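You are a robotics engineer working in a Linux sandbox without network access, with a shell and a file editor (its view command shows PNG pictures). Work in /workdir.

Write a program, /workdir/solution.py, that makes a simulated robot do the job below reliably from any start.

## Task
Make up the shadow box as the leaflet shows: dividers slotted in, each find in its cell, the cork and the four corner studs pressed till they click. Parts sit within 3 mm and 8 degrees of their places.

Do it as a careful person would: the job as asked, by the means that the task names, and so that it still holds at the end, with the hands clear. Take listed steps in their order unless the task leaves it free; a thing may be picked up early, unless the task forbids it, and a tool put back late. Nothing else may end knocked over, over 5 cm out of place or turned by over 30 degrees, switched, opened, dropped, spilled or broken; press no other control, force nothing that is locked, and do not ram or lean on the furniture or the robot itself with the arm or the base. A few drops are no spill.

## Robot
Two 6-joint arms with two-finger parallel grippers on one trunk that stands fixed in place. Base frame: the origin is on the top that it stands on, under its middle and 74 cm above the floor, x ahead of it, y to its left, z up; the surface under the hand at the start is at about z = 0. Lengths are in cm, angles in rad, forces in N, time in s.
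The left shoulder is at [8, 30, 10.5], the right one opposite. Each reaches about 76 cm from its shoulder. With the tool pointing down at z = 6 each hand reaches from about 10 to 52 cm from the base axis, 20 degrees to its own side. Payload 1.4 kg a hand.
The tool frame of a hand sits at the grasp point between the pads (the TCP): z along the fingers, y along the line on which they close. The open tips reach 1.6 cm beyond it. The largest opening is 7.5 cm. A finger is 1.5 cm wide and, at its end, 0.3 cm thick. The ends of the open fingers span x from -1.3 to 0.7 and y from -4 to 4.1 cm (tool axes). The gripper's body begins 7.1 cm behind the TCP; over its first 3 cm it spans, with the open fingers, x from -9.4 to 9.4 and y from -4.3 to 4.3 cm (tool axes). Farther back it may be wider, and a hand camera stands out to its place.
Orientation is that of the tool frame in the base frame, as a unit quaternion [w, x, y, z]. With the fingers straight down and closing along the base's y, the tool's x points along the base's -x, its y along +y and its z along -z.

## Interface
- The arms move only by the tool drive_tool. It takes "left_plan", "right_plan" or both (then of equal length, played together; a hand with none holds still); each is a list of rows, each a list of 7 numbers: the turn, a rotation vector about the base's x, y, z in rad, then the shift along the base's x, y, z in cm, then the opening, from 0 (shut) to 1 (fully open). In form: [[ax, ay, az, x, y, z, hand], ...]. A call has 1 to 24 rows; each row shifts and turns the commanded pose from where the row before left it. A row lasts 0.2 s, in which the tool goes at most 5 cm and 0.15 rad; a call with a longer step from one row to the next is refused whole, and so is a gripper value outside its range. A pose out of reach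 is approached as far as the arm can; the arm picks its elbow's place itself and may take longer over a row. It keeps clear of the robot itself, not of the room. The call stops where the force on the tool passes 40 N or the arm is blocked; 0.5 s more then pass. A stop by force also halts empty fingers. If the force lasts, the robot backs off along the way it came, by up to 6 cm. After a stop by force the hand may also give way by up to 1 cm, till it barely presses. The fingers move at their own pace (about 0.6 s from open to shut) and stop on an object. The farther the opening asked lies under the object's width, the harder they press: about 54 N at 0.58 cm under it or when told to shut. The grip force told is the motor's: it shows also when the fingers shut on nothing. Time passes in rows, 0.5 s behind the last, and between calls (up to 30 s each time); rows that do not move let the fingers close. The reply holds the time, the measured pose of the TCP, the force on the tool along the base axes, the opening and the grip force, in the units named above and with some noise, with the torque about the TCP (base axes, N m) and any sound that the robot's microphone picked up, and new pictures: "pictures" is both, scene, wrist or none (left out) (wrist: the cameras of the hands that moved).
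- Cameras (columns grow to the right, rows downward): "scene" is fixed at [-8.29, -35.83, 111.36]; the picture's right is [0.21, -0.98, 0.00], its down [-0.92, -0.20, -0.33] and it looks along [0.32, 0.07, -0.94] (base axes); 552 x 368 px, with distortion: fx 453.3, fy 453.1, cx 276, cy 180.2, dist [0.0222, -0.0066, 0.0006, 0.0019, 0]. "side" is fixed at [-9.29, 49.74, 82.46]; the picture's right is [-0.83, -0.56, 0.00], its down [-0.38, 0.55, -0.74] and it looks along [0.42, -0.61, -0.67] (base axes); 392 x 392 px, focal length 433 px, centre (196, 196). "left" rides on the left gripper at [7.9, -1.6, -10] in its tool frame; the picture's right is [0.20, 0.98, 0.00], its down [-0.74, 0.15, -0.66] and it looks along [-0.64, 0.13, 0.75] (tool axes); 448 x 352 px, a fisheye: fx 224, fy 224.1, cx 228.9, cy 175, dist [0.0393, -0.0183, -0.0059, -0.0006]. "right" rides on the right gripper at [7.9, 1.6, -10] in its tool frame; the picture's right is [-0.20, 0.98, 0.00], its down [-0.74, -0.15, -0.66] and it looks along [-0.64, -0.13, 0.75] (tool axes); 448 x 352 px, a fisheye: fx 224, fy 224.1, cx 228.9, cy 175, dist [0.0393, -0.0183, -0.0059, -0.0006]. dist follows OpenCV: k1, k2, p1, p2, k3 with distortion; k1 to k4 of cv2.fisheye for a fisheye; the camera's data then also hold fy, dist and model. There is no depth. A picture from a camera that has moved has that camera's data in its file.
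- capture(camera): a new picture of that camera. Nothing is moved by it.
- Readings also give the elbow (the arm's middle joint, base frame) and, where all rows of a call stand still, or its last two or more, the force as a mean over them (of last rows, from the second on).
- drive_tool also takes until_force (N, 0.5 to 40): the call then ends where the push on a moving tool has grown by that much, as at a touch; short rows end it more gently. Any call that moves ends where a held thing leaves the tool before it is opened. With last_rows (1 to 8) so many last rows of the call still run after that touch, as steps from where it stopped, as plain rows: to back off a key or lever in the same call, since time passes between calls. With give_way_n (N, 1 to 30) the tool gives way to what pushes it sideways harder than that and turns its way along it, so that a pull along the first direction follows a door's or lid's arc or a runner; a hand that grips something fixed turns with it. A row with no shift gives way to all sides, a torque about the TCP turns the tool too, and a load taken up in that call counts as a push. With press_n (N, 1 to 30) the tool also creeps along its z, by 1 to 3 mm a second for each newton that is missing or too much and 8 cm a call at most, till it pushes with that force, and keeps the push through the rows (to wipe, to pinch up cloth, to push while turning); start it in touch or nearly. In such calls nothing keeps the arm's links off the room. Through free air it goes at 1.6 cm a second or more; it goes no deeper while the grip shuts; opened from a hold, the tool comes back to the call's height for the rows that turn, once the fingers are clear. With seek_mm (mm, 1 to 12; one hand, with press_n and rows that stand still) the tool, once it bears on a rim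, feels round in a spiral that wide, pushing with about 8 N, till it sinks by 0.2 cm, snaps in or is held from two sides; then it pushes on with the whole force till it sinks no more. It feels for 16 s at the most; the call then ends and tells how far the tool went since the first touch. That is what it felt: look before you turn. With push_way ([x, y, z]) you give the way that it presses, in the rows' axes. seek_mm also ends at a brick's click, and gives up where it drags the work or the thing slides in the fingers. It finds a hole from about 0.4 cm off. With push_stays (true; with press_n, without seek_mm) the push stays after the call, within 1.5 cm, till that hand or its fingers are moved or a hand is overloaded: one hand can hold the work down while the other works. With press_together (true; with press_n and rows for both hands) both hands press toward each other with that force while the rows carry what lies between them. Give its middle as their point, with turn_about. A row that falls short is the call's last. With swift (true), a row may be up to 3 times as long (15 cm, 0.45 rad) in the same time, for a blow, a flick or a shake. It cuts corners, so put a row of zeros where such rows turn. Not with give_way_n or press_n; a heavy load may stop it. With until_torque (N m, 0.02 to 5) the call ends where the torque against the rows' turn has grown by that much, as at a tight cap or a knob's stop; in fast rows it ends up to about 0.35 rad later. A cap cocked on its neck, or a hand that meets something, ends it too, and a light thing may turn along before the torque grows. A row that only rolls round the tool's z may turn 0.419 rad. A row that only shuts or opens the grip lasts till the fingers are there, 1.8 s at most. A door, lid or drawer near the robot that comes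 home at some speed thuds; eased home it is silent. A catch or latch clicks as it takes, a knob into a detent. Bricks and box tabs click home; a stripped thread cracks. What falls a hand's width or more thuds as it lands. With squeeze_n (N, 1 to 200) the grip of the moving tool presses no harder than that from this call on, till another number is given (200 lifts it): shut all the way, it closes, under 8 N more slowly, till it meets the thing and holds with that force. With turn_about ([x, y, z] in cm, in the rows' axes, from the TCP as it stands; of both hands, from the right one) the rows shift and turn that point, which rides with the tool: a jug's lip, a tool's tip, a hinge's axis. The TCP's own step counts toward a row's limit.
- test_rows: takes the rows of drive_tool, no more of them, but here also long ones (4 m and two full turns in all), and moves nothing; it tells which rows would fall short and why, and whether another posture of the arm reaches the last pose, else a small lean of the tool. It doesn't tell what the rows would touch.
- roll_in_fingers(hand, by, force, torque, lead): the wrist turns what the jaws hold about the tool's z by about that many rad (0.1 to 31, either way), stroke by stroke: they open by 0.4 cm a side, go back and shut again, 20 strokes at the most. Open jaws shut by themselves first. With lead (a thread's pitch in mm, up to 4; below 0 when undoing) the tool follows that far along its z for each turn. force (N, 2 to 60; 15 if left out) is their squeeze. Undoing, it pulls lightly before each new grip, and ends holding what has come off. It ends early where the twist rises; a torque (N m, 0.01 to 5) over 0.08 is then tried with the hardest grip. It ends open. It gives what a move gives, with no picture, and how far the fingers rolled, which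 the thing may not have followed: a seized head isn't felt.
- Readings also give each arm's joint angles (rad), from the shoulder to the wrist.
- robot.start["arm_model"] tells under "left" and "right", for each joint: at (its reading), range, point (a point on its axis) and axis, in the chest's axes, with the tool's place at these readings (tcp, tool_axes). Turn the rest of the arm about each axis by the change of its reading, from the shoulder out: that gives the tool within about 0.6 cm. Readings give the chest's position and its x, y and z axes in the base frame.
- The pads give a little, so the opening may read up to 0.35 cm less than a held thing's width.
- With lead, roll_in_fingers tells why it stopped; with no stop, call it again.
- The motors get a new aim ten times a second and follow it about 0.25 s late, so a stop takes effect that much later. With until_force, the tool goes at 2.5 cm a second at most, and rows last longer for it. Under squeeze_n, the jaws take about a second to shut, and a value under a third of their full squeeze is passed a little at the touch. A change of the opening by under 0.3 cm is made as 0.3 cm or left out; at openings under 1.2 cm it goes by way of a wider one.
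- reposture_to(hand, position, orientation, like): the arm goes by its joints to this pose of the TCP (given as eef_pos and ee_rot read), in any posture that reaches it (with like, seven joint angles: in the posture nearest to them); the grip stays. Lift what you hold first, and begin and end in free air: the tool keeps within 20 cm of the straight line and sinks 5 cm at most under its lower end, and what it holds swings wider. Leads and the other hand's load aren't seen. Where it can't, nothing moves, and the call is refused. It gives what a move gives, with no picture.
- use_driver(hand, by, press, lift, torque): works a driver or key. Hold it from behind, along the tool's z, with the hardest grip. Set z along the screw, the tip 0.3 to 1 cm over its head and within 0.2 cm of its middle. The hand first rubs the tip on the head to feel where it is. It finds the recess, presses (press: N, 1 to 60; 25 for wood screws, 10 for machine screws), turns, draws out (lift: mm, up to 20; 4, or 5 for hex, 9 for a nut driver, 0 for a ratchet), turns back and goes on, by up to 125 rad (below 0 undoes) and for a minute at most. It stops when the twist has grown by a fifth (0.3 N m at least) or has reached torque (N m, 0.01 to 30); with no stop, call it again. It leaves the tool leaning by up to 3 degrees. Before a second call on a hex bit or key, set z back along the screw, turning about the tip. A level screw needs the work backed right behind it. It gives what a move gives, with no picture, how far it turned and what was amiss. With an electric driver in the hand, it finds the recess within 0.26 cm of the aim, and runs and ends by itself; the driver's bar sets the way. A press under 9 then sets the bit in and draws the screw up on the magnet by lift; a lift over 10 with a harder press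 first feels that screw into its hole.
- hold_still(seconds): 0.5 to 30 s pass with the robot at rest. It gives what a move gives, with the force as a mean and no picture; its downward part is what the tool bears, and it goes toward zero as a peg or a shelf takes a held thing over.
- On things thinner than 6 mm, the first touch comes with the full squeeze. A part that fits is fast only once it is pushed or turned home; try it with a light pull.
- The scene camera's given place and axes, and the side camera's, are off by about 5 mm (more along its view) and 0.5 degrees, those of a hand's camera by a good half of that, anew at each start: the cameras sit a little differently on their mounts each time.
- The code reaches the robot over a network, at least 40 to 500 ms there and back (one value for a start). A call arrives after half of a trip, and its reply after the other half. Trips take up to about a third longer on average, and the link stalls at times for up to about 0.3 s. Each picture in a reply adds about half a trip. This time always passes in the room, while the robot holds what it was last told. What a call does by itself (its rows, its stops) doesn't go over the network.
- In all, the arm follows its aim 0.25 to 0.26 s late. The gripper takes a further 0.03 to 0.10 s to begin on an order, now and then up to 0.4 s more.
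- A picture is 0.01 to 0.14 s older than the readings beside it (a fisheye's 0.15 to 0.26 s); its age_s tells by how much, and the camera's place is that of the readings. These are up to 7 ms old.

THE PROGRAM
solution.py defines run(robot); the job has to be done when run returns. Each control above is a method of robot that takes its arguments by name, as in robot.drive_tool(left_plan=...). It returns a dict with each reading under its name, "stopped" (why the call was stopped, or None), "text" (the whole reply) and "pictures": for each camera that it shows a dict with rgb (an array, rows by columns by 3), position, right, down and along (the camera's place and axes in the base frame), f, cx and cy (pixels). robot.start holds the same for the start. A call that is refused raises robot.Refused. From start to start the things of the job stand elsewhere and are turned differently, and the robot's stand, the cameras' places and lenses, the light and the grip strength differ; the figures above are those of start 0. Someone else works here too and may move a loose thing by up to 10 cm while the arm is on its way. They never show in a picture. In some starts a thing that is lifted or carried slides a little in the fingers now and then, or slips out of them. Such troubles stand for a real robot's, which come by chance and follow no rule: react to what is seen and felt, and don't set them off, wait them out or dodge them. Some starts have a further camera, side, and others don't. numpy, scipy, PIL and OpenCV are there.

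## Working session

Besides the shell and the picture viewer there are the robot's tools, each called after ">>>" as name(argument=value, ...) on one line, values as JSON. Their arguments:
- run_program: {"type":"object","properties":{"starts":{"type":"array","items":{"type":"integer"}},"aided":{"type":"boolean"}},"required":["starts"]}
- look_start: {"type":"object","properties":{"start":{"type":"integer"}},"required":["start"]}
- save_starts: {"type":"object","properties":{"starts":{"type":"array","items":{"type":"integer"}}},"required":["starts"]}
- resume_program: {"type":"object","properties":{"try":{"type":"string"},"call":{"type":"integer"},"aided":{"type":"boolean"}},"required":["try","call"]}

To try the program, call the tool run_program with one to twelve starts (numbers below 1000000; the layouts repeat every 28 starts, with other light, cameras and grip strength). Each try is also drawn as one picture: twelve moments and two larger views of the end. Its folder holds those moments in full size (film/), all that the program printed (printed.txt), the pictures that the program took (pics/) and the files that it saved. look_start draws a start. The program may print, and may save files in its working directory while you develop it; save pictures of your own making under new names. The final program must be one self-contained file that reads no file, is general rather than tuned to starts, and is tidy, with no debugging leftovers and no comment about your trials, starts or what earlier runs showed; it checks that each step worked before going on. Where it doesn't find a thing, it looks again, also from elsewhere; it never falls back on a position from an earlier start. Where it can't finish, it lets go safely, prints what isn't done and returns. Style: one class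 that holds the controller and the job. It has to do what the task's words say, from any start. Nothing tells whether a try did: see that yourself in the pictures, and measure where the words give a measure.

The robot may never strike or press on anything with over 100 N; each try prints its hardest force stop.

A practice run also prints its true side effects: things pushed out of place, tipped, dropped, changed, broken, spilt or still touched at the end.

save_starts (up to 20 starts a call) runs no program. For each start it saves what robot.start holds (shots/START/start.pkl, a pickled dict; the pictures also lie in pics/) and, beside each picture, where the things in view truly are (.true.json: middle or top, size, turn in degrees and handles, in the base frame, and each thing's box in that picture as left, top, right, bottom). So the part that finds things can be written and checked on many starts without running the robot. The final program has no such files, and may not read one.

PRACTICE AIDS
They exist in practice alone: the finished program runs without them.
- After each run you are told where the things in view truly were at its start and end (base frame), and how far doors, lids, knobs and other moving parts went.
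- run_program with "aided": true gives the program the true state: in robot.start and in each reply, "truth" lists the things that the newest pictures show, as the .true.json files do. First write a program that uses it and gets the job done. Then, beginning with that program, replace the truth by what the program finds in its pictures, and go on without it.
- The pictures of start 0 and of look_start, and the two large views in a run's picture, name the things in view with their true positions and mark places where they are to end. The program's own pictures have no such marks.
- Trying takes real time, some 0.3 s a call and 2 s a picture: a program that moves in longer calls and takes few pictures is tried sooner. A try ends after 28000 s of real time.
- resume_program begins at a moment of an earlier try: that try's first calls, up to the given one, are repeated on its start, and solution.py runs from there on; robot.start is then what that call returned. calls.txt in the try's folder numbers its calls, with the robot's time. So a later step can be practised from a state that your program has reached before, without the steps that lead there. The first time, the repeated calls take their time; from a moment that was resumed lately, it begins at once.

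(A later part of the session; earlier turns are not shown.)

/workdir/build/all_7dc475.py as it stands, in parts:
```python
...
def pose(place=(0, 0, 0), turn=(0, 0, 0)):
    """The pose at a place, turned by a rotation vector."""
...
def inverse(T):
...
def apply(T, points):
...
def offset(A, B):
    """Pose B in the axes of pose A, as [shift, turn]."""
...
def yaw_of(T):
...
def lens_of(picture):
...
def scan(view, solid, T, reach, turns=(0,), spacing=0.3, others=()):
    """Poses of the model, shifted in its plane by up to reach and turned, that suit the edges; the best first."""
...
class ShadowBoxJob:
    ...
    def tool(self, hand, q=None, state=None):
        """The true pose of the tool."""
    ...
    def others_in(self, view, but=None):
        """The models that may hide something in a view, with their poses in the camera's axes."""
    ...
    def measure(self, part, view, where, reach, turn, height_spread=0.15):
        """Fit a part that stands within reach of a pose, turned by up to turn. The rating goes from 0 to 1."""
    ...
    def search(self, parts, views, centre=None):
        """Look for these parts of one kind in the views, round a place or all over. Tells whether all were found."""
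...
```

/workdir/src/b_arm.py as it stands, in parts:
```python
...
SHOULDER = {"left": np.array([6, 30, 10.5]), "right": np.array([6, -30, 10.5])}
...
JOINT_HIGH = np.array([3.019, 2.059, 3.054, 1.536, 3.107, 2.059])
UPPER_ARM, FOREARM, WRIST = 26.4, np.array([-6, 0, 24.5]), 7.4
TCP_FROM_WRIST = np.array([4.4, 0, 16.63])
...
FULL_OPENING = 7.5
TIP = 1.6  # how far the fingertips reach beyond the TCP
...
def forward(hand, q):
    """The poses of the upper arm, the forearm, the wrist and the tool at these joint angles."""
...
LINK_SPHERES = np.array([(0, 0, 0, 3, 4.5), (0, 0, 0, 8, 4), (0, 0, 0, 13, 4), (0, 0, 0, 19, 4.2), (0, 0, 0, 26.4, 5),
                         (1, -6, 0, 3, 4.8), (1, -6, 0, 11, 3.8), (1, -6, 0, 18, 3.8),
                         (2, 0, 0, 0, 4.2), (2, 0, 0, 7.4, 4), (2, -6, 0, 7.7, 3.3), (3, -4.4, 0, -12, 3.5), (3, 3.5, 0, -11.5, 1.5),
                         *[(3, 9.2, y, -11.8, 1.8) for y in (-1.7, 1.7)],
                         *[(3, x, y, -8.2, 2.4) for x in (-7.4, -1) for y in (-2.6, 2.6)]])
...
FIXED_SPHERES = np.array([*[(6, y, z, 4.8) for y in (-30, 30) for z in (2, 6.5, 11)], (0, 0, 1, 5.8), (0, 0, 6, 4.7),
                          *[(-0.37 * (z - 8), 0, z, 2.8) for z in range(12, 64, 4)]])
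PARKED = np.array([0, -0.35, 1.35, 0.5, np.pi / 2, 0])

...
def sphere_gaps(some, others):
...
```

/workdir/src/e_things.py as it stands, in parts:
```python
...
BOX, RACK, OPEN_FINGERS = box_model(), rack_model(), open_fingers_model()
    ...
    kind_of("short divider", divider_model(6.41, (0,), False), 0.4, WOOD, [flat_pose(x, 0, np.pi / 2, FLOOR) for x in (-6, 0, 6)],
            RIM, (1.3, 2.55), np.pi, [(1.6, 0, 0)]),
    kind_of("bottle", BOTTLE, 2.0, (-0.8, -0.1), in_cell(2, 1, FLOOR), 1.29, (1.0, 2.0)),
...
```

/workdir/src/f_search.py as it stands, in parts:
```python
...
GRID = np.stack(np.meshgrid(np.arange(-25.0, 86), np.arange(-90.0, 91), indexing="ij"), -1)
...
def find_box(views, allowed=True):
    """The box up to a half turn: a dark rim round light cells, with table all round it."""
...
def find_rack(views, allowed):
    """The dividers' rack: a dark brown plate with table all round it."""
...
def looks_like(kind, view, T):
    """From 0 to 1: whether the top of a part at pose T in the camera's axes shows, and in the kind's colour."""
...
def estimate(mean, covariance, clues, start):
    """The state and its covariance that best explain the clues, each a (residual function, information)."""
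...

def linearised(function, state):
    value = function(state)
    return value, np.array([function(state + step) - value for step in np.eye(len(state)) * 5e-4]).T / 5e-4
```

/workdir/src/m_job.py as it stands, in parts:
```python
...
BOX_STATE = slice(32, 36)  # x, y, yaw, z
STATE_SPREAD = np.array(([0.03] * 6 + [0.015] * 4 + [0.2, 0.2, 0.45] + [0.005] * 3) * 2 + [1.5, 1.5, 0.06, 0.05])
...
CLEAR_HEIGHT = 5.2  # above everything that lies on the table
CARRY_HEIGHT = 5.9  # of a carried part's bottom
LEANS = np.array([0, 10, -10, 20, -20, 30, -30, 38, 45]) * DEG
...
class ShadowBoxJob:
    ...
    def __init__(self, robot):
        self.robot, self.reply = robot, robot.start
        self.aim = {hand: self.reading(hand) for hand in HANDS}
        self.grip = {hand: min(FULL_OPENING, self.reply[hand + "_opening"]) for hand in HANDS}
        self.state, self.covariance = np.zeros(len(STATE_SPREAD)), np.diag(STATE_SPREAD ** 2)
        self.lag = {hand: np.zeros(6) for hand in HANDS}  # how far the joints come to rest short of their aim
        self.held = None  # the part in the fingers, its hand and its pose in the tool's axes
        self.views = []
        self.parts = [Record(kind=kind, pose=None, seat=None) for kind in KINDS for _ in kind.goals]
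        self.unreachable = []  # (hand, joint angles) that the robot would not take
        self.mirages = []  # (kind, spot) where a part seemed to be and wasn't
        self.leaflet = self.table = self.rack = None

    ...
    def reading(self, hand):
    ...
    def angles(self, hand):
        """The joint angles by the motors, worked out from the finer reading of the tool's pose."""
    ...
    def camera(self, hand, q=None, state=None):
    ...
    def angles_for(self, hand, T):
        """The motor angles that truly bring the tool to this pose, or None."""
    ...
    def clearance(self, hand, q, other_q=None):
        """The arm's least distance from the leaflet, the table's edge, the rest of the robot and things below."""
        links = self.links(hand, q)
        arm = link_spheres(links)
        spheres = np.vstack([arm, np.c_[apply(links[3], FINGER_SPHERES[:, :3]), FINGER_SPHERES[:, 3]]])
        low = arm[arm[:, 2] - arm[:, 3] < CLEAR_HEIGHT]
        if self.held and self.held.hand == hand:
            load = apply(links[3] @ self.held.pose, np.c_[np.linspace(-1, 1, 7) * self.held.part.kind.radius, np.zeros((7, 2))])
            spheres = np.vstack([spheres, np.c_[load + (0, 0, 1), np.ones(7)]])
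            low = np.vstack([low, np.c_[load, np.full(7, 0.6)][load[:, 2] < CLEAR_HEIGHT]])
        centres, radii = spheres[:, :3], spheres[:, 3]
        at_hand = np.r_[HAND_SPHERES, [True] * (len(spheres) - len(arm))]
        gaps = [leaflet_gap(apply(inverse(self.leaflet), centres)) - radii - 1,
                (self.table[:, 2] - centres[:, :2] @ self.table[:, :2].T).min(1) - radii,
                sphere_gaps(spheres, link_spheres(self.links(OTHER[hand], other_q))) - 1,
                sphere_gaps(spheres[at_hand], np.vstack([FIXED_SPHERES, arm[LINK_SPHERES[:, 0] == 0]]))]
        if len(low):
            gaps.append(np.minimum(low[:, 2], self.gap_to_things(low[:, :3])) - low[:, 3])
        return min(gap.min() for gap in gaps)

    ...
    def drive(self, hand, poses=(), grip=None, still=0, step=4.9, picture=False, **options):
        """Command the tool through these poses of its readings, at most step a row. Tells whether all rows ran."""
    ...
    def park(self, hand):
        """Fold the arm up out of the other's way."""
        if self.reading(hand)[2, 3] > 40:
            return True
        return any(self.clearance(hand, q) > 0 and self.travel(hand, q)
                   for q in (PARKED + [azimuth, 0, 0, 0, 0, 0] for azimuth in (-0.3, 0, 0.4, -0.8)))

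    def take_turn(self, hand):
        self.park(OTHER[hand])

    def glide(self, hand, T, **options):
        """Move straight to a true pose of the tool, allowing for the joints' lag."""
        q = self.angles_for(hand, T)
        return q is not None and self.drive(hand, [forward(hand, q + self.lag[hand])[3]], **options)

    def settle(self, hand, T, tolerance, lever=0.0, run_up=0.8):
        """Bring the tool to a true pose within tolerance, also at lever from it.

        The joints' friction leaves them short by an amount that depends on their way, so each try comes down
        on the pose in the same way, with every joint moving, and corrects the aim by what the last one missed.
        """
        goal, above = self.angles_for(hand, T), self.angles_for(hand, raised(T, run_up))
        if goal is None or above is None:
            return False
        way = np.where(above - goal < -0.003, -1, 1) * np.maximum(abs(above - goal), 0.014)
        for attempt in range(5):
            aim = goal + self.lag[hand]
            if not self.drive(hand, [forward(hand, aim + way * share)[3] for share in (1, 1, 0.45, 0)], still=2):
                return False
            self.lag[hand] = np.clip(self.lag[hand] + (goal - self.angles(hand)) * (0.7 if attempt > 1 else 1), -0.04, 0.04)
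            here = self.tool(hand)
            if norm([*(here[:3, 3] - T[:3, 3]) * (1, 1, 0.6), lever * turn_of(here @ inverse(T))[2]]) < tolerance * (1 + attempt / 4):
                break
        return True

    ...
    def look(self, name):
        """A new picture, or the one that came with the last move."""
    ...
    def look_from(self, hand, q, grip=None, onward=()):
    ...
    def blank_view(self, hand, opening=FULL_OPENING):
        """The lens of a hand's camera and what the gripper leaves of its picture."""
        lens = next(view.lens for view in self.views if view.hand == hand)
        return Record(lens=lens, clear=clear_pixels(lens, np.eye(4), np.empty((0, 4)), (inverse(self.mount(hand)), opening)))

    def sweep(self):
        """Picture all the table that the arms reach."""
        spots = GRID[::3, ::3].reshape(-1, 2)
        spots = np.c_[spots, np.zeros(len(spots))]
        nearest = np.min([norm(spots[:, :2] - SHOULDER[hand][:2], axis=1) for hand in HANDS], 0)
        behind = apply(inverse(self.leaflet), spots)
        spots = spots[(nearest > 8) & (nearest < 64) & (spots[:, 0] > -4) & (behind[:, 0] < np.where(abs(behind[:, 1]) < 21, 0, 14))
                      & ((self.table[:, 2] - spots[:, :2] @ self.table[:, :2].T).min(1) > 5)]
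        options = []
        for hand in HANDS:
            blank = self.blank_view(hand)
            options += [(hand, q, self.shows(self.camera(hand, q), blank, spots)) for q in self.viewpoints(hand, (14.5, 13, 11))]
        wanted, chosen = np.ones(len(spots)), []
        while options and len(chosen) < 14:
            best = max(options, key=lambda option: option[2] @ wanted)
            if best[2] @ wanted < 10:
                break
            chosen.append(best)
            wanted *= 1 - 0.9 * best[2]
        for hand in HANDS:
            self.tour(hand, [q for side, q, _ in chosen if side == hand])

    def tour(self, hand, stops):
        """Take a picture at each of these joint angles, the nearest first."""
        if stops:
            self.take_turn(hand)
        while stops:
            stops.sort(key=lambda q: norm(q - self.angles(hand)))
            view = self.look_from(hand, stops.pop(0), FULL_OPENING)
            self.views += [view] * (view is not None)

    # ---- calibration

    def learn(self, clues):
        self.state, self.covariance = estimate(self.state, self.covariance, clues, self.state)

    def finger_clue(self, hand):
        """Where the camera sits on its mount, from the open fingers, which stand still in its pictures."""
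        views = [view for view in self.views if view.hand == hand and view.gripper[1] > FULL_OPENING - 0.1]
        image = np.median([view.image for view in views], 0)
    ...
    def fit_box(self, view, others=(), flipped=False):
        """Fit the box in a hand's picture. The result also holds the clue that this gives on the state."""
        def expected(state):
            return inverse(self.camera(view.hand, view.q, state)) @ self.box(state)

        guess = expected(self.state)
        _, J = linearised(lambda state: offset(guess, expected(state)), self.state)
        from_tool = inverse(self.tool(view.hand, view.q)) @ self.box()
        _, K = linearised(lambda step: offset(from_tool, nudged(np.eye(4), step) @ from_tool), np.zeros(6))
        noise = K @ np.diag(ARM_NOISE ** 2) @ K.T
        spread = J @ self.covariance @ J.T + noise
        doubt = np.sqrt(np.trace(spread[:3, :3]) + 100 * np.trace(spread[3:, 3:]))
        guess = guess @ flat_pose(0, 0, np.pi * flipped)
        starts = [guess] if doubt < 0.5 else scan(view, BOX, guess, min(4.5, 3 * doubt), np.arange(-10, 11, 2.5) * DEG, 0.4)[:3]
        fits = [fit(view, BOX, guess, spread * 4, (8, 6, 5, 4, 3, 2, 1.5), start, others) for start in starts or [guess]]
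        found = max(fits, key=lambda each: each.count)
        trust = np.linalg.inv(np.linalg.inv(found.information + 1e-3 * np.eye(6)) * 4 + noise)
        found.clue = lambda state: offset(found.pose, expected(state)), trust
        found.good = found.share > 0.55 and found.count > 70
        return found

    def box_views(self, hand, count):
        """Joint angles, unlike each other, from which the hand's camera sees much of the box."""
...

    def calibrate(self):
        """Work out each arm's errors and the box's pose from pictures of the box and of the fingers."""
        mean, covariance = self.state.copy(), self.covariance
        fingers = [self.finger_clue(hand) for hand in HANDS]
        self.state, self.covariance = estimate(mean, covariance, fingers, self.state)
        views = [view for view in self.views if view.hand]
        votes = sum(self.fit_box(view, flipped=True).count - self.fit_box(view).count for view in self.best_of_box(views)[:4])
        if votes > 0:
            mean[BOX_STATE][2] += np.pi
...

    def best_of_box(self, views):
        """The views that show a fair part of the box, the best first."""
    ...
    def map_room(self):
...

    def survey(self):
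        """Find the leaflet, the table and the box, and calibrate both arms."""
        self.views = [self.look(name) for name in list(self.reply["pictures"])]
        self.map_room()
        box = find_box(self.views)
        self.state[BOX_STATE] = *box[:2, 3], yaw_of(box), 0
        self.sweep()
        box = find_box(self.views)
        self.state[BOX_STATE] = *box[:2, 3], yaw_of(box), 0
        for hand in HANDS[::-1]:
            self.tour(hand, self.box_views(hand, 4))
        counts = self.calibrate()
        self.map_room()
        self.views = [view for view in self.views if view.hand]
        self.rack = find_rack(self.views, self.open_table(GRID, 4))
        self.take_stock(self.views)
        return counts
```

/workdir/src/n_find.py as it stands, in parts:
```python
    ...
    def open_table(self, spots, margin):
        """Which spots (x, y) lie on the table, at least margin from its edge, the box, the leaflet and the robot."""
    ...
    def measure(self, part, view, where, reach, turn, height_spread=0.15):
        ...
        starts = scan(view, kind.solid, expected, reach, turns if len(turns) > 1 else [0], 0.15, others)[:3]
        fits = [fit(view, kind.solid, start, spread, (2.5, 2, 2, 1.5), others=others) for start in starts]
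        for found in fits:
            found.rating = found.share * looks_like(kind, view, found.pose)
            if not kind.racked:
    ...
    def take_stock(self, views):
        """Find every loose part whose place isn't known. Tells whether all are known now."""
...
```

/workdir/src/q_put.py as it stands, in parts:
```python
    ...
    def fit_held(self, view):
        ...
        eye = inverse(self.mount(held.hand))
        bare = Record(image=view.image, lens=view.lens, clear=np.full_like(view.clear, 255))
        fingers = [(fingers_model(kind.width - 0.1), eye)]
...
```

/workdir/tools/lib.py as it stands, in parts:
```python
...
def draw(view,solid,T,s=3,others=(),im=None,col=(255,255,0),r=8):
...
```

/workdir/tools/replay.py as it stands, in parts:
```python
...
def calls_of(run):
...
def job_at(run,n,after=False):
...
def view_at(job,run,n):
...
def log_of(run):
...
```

```bash
cd /workdir && sed -i 's/bare = Record(image=view.image, lens=view.lens, clear/bare = Record(image=view.image, tones=view.tones, lens=view.lens, clear/' src/q_put.py && cd tools && python3 heldtest.py 015_start5 015_start6 015_start7 2>&1 | cut -c1-170
```

```text
5 56 long divider old 0.78 n 46 [-0.05  0.02 -0.01] new 0.65 n 46 merit 0.55 [-0.06  0.    0.01] [-1. -3. -5.]  0.7s
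5 62 long divider old 0.80 n 48 [-0.04 -0.01  0.01] new 0.78 n 55 merit 0.69 [-0.04 -0.01  0.03] [ 2. -8. -5.]  
5 92 short divider old 0.83 n 48 [-0.02  0.   -0.01] new 0.80 n 44 merit 0.80 [-0.01 -0.   -0.01] [ -1. -10.  -0.]  
5 94 short divider old 0.86 n 49 [-0.03 -0.   -0.  ] new 0.84 n 45 merit 0.84 [-0.03 -0.    0.  ] [ 0.  1. -1.]  
5 120 short divider old 0.78 n 44 [ 0.   -0.   -0.01] new 0.72 n 40 merit 0.72 [ 0.01  0.   -0.01] [-0. -7. -0.]  
5 126 short divider old 0.92 n 52 [ 0.02  0.   -0.01] new 0.82 n 46 merit 0.82 [ 0.03  0.   -0.01] [ 1. -8.  0.]  
5 153 short divider old 0.85 n 47 [-0.   -0.01  0.  ] new 0.81 n 43 merit 0.80 [ 0.12 -0.01 -0.  ] [ 1. -0. -2.]  
5 159 short divider old 0.87 n 48 [ 0.02 -0.01  0.  ] new 0.81 n 44 merit 0.81 [ 0.01 -0.01  0.  ] [ 1.  1. -2.]  
5 198 bottle old 0.71 n 32 [ 0.1   0.   -0.01] new 0.64 n 55 merit 0.49 [ 0.11  0.01 -0.02] [-4. -2. -0.]  0.6s
5 204 bottle old 0.77 n 34 [ 0.11  0.   -0.01] new 0.70 n 60 merit 0.63 [ 0.13  0.   -0.02] [-3. -2. -0.]  
5 223 teal spool old 0.86 n 49 [-0.06 -0.01  0.01] new 0.82 n 70 merit 0.82 [-0.06 -0.01  0.01] [-2. -1. -0.]  
5 228 teal spool old 0.95 n 53 [-0.07 -0.01  0.01] new 0.88 n 75 merit 0.88 [-0.07 -0.01  0.01] [-1. -2. -0.]  
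5 258 red spool old 0.79 n 44 [-0.04 -0.01  0.01] new 0.78 n 64 merit 0.73 [-0.04 -0.01  0.01] [ 0. -2.  0.]  
5 261 red spool old 0.84 n 47 [-0.05 -0.02  0.01] new 0.88 n 73 merit 0.75 [-0.04 -0.02  0.01] [ 3. -5. -0.]  
5 281 cork old 0.79 n 11 [-0.04 -0.    0.  ] new 0.71 n 18 merit 0.70 [-0.05 -0.01 -0.  ] [-1.  1. -0.]  
5 287 cork old 0.85 n 11 [-0.04  0.   -0.  ] new 0.88 n 23 merit 0.88 [-0.04 -0.01 -0.  ] [ 1. -3. -0.]  
5 320 large bead old 0.79 n 38 [-0.02  0.    0.01] new 0.89 n 68 merit 0.89 [-0.04  0.01  0.01] [-3.  4. -0.]  
5 324 large bead old 0.82 n 40 [-0.01 -0.   -0.01] new 0.82 n 62 merit 0.81 [-0.04 -0.    0.01] [ 1. -5.  0.]  
5 362 large cog old 0.80 n 39 [-0.03  0.02 -0.01] new 0.83 n 48 merit 0.82 [-0.04  0.01  0.01] [-2. -7. -3.]  
5 367 large cog old 0.79 n 38 [-0.04  0.01 -0.  ] new 0.79 n 46 merit 0.79 [-0.05  0.01  0.01] [-3. -8. -6.]  
5 389 small bead old 0.59 n 19 [ 0.04 -0.01 -0.  ] new 0.67 n 40 merit 0.66 [ 0.03 -0.   -0.  ] [-1.  0. -0.]  
5 395 small bead old 0.48 n 16 [ 0.05 -0.   -0.  ] new 0.62 n 37 merit 0.61 [ 0.05  0.01 -0.  ] [-2. -0. -0.]  
5 418 small cog old 0.86 n 30 [0. 0. 0.] new 0.82 n 33 merit 0.82 [ 0.01 -0.01 -0.  ] [  1.  -3. -10.]  
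5 423 small cog old 0.86 n 30 [ 0.01  0.   -0.  ] new 0.82 n 33 merit 0.82 [ 0.01 -0.   -0.  ] [  1.  -3. -13.]  
5 473 domino old 0.73 n 61 [-0.05 -0.01 -0.  ] new 0.76 n 68 merit 0.75 [-0.06 -0.02  0.01] [3. 0. 5.]  
5 479 domino old 0.82 n 69 [-0.05 -0.01 -0.  ] new 0.80 n 72 merit 0.79 [-0.06 -0.01  0.01] [-3. -0.  0.]  
5 550 mask old 0.86 n 10 [-0.12 -0.   -0.01] new 0.85 n 111 merit 0.84 [-0.13 -0.   -0.  ] [-10.   1.  -5.]  
5 556 mask old 0.93 n 11 [-0.12 -0.   -0.01] new 0.93 n 120 merit 0.91 [-0.13 -0.   -0.  ] [-12.   1.  -5.]  
5 578 corner stud old 0.55 n 6  [ 0.04  0.   -0.01] new 0.84 n 16 merit 0.80 [0.23 0.01 0.31] [ -0. -31.  -0.] SLID 
5 581 corner stud old 0.45 n 5  [ 0.04  0.01 -0.01] new 0.79 n 15 merit 0.75 [0.33 0.01 0.18] [ -0. -54.   0.] SLID 
6 58 long divider old 0.74 n 50 [-0.09 -0.02  0.01] new 0.83 n 69 merit 0.77 [0.3  0.01 0.43] [ -3. -50.  -6.] SLID 0.7s
6 63 long divider old 0.75 n 51 [-0.   -0.02  0.01] new 0.63 n 53 merit 0.62 [-0.12 -0.01  0.01] [-0. -5.  4.]  
7 56 long divider old 0.76 n 45 [ 0.   -0.04 -0.02] new 0.76 n 52 merit 0.76 [-0.01 -0.02 -0.06] [ -3. -13.  -1.]  
7 59 long divider old 0.83 n 49 [ 0.02 -0.02  0.01] new 0.70 n 49 merit 0.70 [ 0.04 -0.   -0.01] [ 0. -4. -1.]  
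7 79 short divider old 0.76 n 47 [ 0.1  -0.02 -0.02] new 0.63 n 37 merit 0.61 [ 0.16 -0.02 -0.03] [ 1. -1. -2.]  
7 83 short divider old 0.74 n 46 [ 0.11 -0.02 -0.02] new 0.64 n 38 merit 0.62 [ 0.15 -0.02 -0.03] [ 0. -0. -3.]  
```

```bash
cd /workdir/tools; cat > divtest.py <<'E'
from replay import *
ims=[]
for run in sys.argv[1:]:
    C=calls_of(run); L=log_of(run)
    for n,line,kind,hand in L:
        if line.startswith('measure') and kind.racked and 'divider' in line:
            job=job_at(run,n); v=view_at(job,run,n); pl=[l for l in L if l[0]<=n and l[1].startswith('PLAN')][-1][1]
            xy=np.array([float(x) for x in re.search(r'from \[(\S+) (\S+)\]',pl).groups()])
            part=min([p for p in job.parts if p.kind is kind and p.pose is not None],key=lambda p:norm(p.pose[:2,3]-xy))
            r=job.measure(part,v,part.pose,2.0,0.08); T=r.pose; others=[(s,X) for s,X in job.others_in(v,part) if 1<norm(X[:3,3]-T[:3,3])<s.reach+kind.radius+6]
            out=[]
            for dx in np.arange(-1.2,1.21,0.1):
                g=fit(v,kind.solid,T@pose((dx,0,0)),[0.1,.1,.1,.008,.008,.01],(2,1.5,1.5),others=others); out.append((round(float(offset(T,g.pose)[0]),2),g.count))
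            pk={}
            for x,c in out:
                k=next((k for k in pk if abs(k-x)<.08),x); pk[k]=max(pk.get(k,0),c)
            top=sorted(pk.items(),key=lambda kv:-kv[1])[:4]
            print(run[-1],n,kind.name[:5],'z%.0f'%job.tool(hand)[2,3],'r %.2f'%r.rating,offset(part.pose,r.place)[:3].round(2),' '.join('%.2f:%.0f'%t for t in top))
            if len(ims)<8 and run[-1] in '67': ims.append(cv2.resize(draw(v,kind.solid,T,3,others,r=10)[::-1,::-1][300:,200:1150],None,fx=.5,fy=.5,interpolation=cv2.INTER_AREA))
while len(ims)%3: ims.append(ims[0]*0)
cv2.imwrite('/workdir/v/a.png',np.vstack([np.hstack(ims[i:i+3]) for i in range(0,len(ims),3)]))
E
python3 divtest.py 015_start6 015_start7 015_start5 015_start3 2>&1 | cut -c1-170
```

```text
6 47 long  z9 r 0.81 [-0.07 -0.03  0.12] -0.02:150 0.10:141 0.56:132 0.65:123
6 50 long  z4 r 0.76 [ 0.07  0.03 -0.08] 0.01:136 -0.13:128 0.10:115 -0.51:112
7 48 long  z9 r 0.79 [0.01 0.13 0.13] -0.01:110 -0.54:85 -0.46:84 0.17:81
7 50 long  z4 r 0.77 [ 0.11 -0.01  0.3 ] 0.00:129 -0.08:118 -0.58:109 0.21:105
7 71 short z9 r 0.71 [0.4  0.06 0.06] -0.06:64 -0.16:64 0.10:64 -0.37:63
7 74 short z4 r 0.69 [-0.05 -0.14  0.17] 0.00:74 0.17:73 0.27:71 0.53:69
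5 48 long  z9 r 0.75 [ 0.25  0.17 -0.11] -0.02:87 0.43:80 0.52:78 1.06:75
5 51 long  z4 r 0.76 [ 0.23  0.17 -0.17] -0.07:129 0.08:116 -0.21:104 1.11:99
5 85 short z9 r 0.77 [ 0.03  0.15 -0.02] -0.01:73 0.79:58 0.69:58 0.15:58
5 87 short z4 r 0.76 [ 0.    0.09 -0.03] -0.00:72 -0.12:68 0.13:65 -0.27:59
5 112 short z9 r 0.80 [ 0.24  0.21 -0.01] -0.00:73 0.13:61 -0.17:60 -0.27:60
5 115 short z4 r 0.84 [ 0.2   0.17 -0.08] -0.00:80 0.13:69 -0.09:69 0.25:63
5 145 short z9 r 0.69 [0.23 0.17 0.04] -0.01:62 0.35:57 0.25:55 -0.37:49
5 147 short z4 r 0.88 [ 0.21  0.13 -0.04] 0.00:86 -0.11:71 0.14:70 0.40:63
3 46 long  z9 r 0.68 [-0.01  0.11  0.02] -0.01:127 0.14:112 0.66:108 0.47:102
3 48 long  z4 r 0.60 [-0.14  0.1  -0.04] 0.23:120 -0.02:119 0.60:116 0.08:111
3 71 short z9 r 0.67 [0.03 0.   0.03] -0.01:65 -0.12:56 -0.36:52 0.41:49
3 75 short z4 r 0.81 [-0.06  0.06  0.05] -0.01:76 0.12:68 -0.31:68 -0.42:64
3 108 short z9 r 0.70 [-0.07  0.02  0.08] -0.01:63 -0.12:54 0.28:50 -0.30:50
3 110 short z4 r 0.84 [-0.16  0.03  0.06] -0.00:76 -1.04:67 0.12:65 -0.12:65
3 129 short z9 r 0.68 [-0.18  0.01  0.12] -0.00:62 0.18:52 -0.22:51 -0.41:49
3 132 short z4 r 0.76 [-0.22  0.05  0.06] -0.00:71 0.18:64 -0.12:59 -1.21:58
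```

View /workdir/v/a.png

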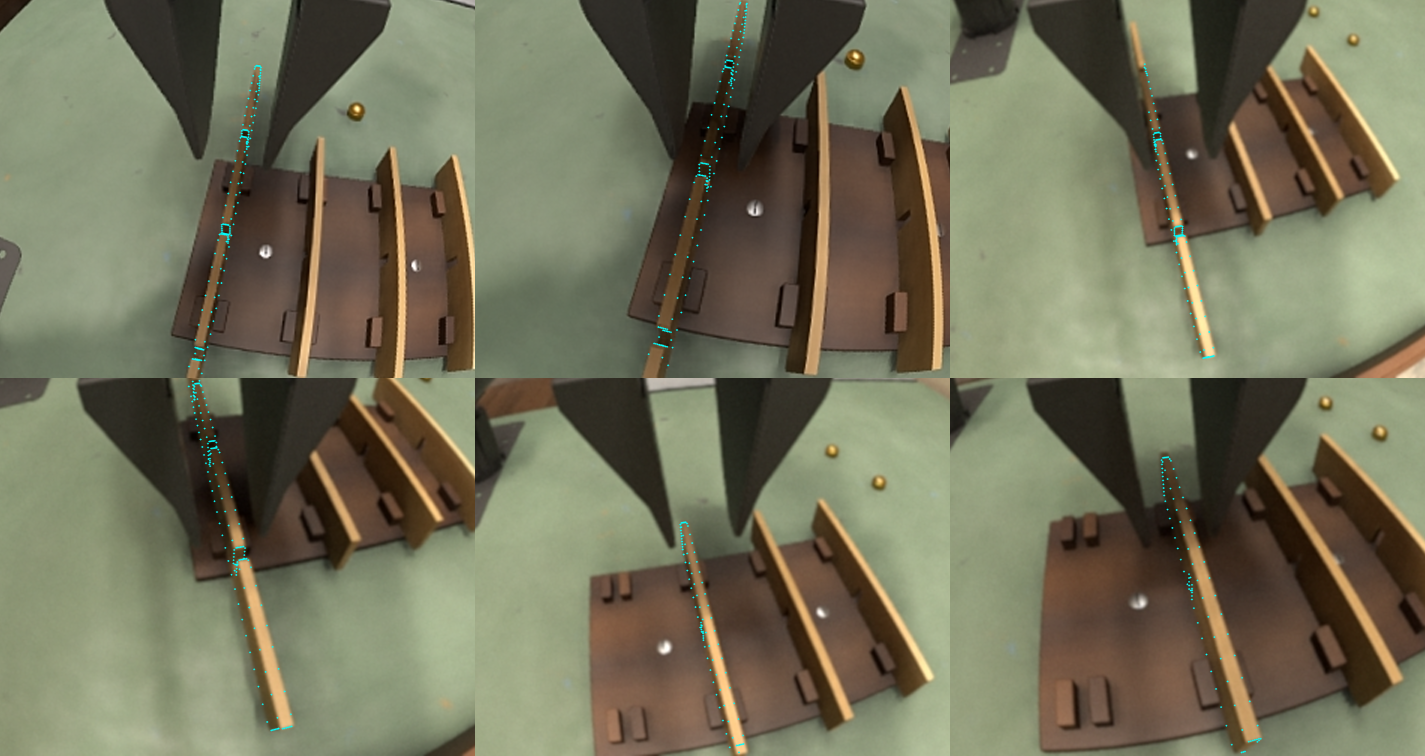

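```bash
cd /workdir && python3 - <<'E'
def sub(p,a,b,count=1):
    s=open(p).read(); assert a in s,(p,a); open(p,'w').write(s.replace(a,b,count))
def between(p,a,b,new):
    s=open(p).read(); i=s.index(a); j=s.index(b,i) if b else len(s); open(p,'w').write(s[:i]+new+s[j:])
# arm
sub('src/b_arm.py','PARKED = np.array','''# The robot keeps its wrist motor and gripper, and its shoulders and the mast's foot, farther apart than they need.
LINK_GUARD = np.array([0] * 10 + [1.0] + [0] * 4 + [1.4, 1.4, 1.0, 1.0])
FIXED_GUARD = np.array([0, 0, 2.2] * 2 + [0.6] + [0] * 14)
PARKED = np.array''')
sub('src/b_arm.py','UPPER_ARM, FOREARM','JOINT_STIFFNESS = np.array([8000, 8000, 6500, 750, 1000, 1000])  # N cm per rad\nUPPER_ARM, FOREARM')
sub('src/e_things.py','RIM, (1.3, 2.55), np.pi, [(1.6, 0, 0)])','RIM, (1.3, 2.55), np.pi, [(-2.2, 0, 0)])')
p='src/m_job.py'
sub(p,'''                sphere_gaps(spheres[at_hand], np.vstack([FIXED_SPHERES, arm[LINK_SPHERES[:, 0] == 0]]))]''',
'''                (sphere_gaps(spheres, FIXED_SPHERES) - guard[:, None] - FIXED_GUARD)[at_hand],
                (sphere_gaps(spheres, arm[LINK_SPHERES[:, 0] == 0]) - guard[:, None])[at_hand]]''')
sub(p,'''        gaps = [leaflet_gap''','''        guard = np.r_[LINK_GUARD, np.zeros(len(spheres) - len(arm))]
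        gaps = [leaflet_gap''')
between(p,'    def glide','    def settle','''    def glide(self, hand, T, push=0.0, **options):
        """Move straight to a true pose of the tool, allowing for the joints' lag, and aim beyond it to push down there."""
        q = self.angles_for(hand, T)
        if q is None:
            return False
        _, slope = linearised(lambda angles: apply(self.tool(hand, angles), (0, 0, TIP))[2:], q)
        return self.drive(hand, [forward(hand, q + self.lag[hand] - push * slope[0] / JOINT_STIFFNESS)[3]], **options)

''')
between(p,'    def sweep','        options = []','''    def sweep(self, centre=None):
        """Picture all the table that the arms reach, or the part of it round a place. Returns the views."""
        spots = GRID[::3, ::3].reshape(-1, 2)
        spots = np.c_[spots, np.zeros(len(spots))]
        nearest = np.min([norm(spots[:, :2] - SHOULDER[hand][:2], axis=1) for hand in HANDS], 0)
        behind = apply(inverse(self.leaflet), spots)
        spots = spots[(nearest > 8) & (nearest < 64) & (spots[:, 0] > -4) & (behind[:, 0] < np.where(abs(behind[:, 1]) < 21, 0, 14))
                      & ((self.table[:, 2] - spots[:, :2] @ self.table[:, :2].T).min(1) > 5)]
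        if centre is not None:
            spots = spots[norm(spots[:, :2] - centre[:2, 3], axis=1) < 14]
''')
between(p,'        wanted, chosen = np.ones','    # ---- calibration','''        wanted, chosen = np.ones(len(spots)), []
        while options and len(chosen) < 14:
            best = max(options, key=lambda option: option[2] @ wanted)
            if best[2] @ wanted < min(10, len(spots) / 20):
                break
            chosen.append(best)
            wanted *= 1 - 0.9 * best[2]
        lower_first = sorted(HANDS, key=lambda hand: self.reading(hand)[2, 3] > PARKED_HEIGHT)
        return [view for hand in lower_first for view in self.tour(hand, [q for side, q, _ in chosen if side == hand])]

    def tour(self, hand, stops):
        """Pictures from each of these joint angles, the nearest first."""
        views, stops = [], list(stops)
        if stops:
            self.park(OTHER[hand])
        while stops:
            stops.sort(key=lambda q: norm(q - self.angles(hand)))
            views.append(self.look_from(hand, stops.pop(0), FULL_OPENING))
        return [view for view in views if view]

''')
sub(p,'''    def take_turn(self, hand):
        self.park(OTHER[hand])

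''','')
sub(p,'[2, 3] > 40:','[2, 3] > PARKED_HEIGHT:')
sub(p,"CARRY_HEIGHT = 5.9 ","PARKED_HEIGHT = 40  # the least height of a parked tool\nCARRY_HEIGHT = 5.9 ")
sub(p,'''        lens = next(view.lens for view in self.views if view.hand == hand)
''','''        lens = self.lenses[hand]
''')
sub(p,'''        self.views = []
''','''        self.lenses = {hand: lens_of(self.reply["pictures"][hand]) for hand in HANDS}
        self.views = []  # the latest pictures of all the table
''')
sub(p,'''scan(view, BOX, guess, min(4.5, 3 * doubt), np.arange(-10, 11, 2.5) * DEG, 0.4)[:3]''','''scan(view, BOX, guess, min(11, 2 * doubt), np.arange(-10, 11, 2.5) * DEG, 0.4)[:1 + round(doubt)]''')
sub(p,'found = max(fits, key=lambda each: each.count)','found = max(fits, key=lambda each: each.count * each.share)')
between(p,'    def calibrate','    def best_of_box','''    def calibrate(self, close):
        """Work out each arm's errors and the box's pose from pictures of the fingers and of the box, close ones first.

        Tells whether the box stood still from the first close view to the last and both hands saw it well.
        """
        box = find_box(close)
        mean, covariance = np.r_[np.zeros(BOX_STATE.start), box[:2, 3], yaw_of(box), 0], np.diag(STATE_SPREAD ** 2)
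        fingers = [self.finger_clue(hand) for hand in HANDS]
        self.state, self.covariance = estimate(mean, covariance, fingers, mean)
        if sum(self.fit_box(view, flipped=True).count - self.fit_box(view).count for view in self.best_of_box(close)[:4]) > 0:
            mean[BOX_STATE][2] += np.pi
            self.state[BOX_STATE][2] += np.pi
        clues = {}
        for view in self.best_of_box(close) * 2 + self.best_of_box([view for view in self.views if view.hand]):
            found = None if id(view) in clues else self.fit_box(view)
            if found and found.good and (any(view is each for each in close) or surprise(found.clue, self.state) < 150):
                clues[id(view)] = found.clue
                self.state, self.covariance = estimate(mean, covariance, fingers + list(clues.values()), self.state)
        for view in self.views:
            if view.hand:
                view.camera = self.camera(view.hand, view.q)
        agreeing = [id(view) in clues and surprise(clues[id(view)], self.state) < 60 for view in close]
        return agreeing[0] and agreeing[-1] and {view.hand for view, good in zip(close, agreeing) if good} == set(HANDS)

''')
between(p,'    def survey',None,'''    def survey(self):
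        """Find the leaflet, the table, the box and the parts, and calibrate both arms."""
        self.views = [self.look(name) for name in list(self.reply["pictures"])]
        self.map_room()
        box = find_box(self.views)
        self.state[BOX_STATE] = *box[:2, 3], yaw_of(box), 0
        self.views += self.sweep()
        box = find_box(self.views)
        self.state[BOX_STATE] = *box[:2, 3], yaw_of(box), 0
        for _ in range(3):
            right, left = (self.box_views(hand, 4) for hand in ("right", "left"))
            close = self.tour("right", right[:1]) + self.tour("right", right[1:]) + self.tour("left", left) + self.tour("right", right[:1])
            self.views += close
            if self.calibrate(close):
                break
        self.map_room()
        self.views = [view for view in self.views if view.hand]
        self.rack = find_rack(self.views, self.open_table(GRID, 4))
        self.take_stock(self.views)
''')
sub('src/f_search.py','def linearised','''def surprise(clue, state):
    """How badly a state explains a clue: the squared miss in its standard deviations."""
    residual, information = clue
    return residual(state) @ information @ residual(state)


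def linearised''')
p='src/n_find.py'
sub(p,'''        fits = [fit(view, kind.solid, start, spread''','''        if kind.racked and reach < 2.1:
            starts += [start @ pose((x, 0, 0)) for start in starts[:1] for x in np.linspace(-0.75, 0.75, 10)]
        fits = [fit(view, kind.solid, start, spread''')
sub(p,'''found.rating = found.share * looks_like(kind, view, found.pose)''','''found.rating = found.share * looks_like(kind, view, found.pose)''')
E
grep -n "reach" src/n_find.py
```

```text
21:    def measure(self, part, view, where, reach, turn, height_spread=0.15):
22:        """Fit a part that stands within reach of a pose, turned by up to turn. The rating goes from 0 to 1."""
25:                  if 1 < norm(T[:3, 3] - expected[:3, 3]) < solid.reach + kind.radius + 6]
29:        starts = scan(view, kind.solid, expected, reach, turns if len(turns) > 1 else [0], 0.15, others)[:3]
30:        if kind.racked and reach < 2.1:
```

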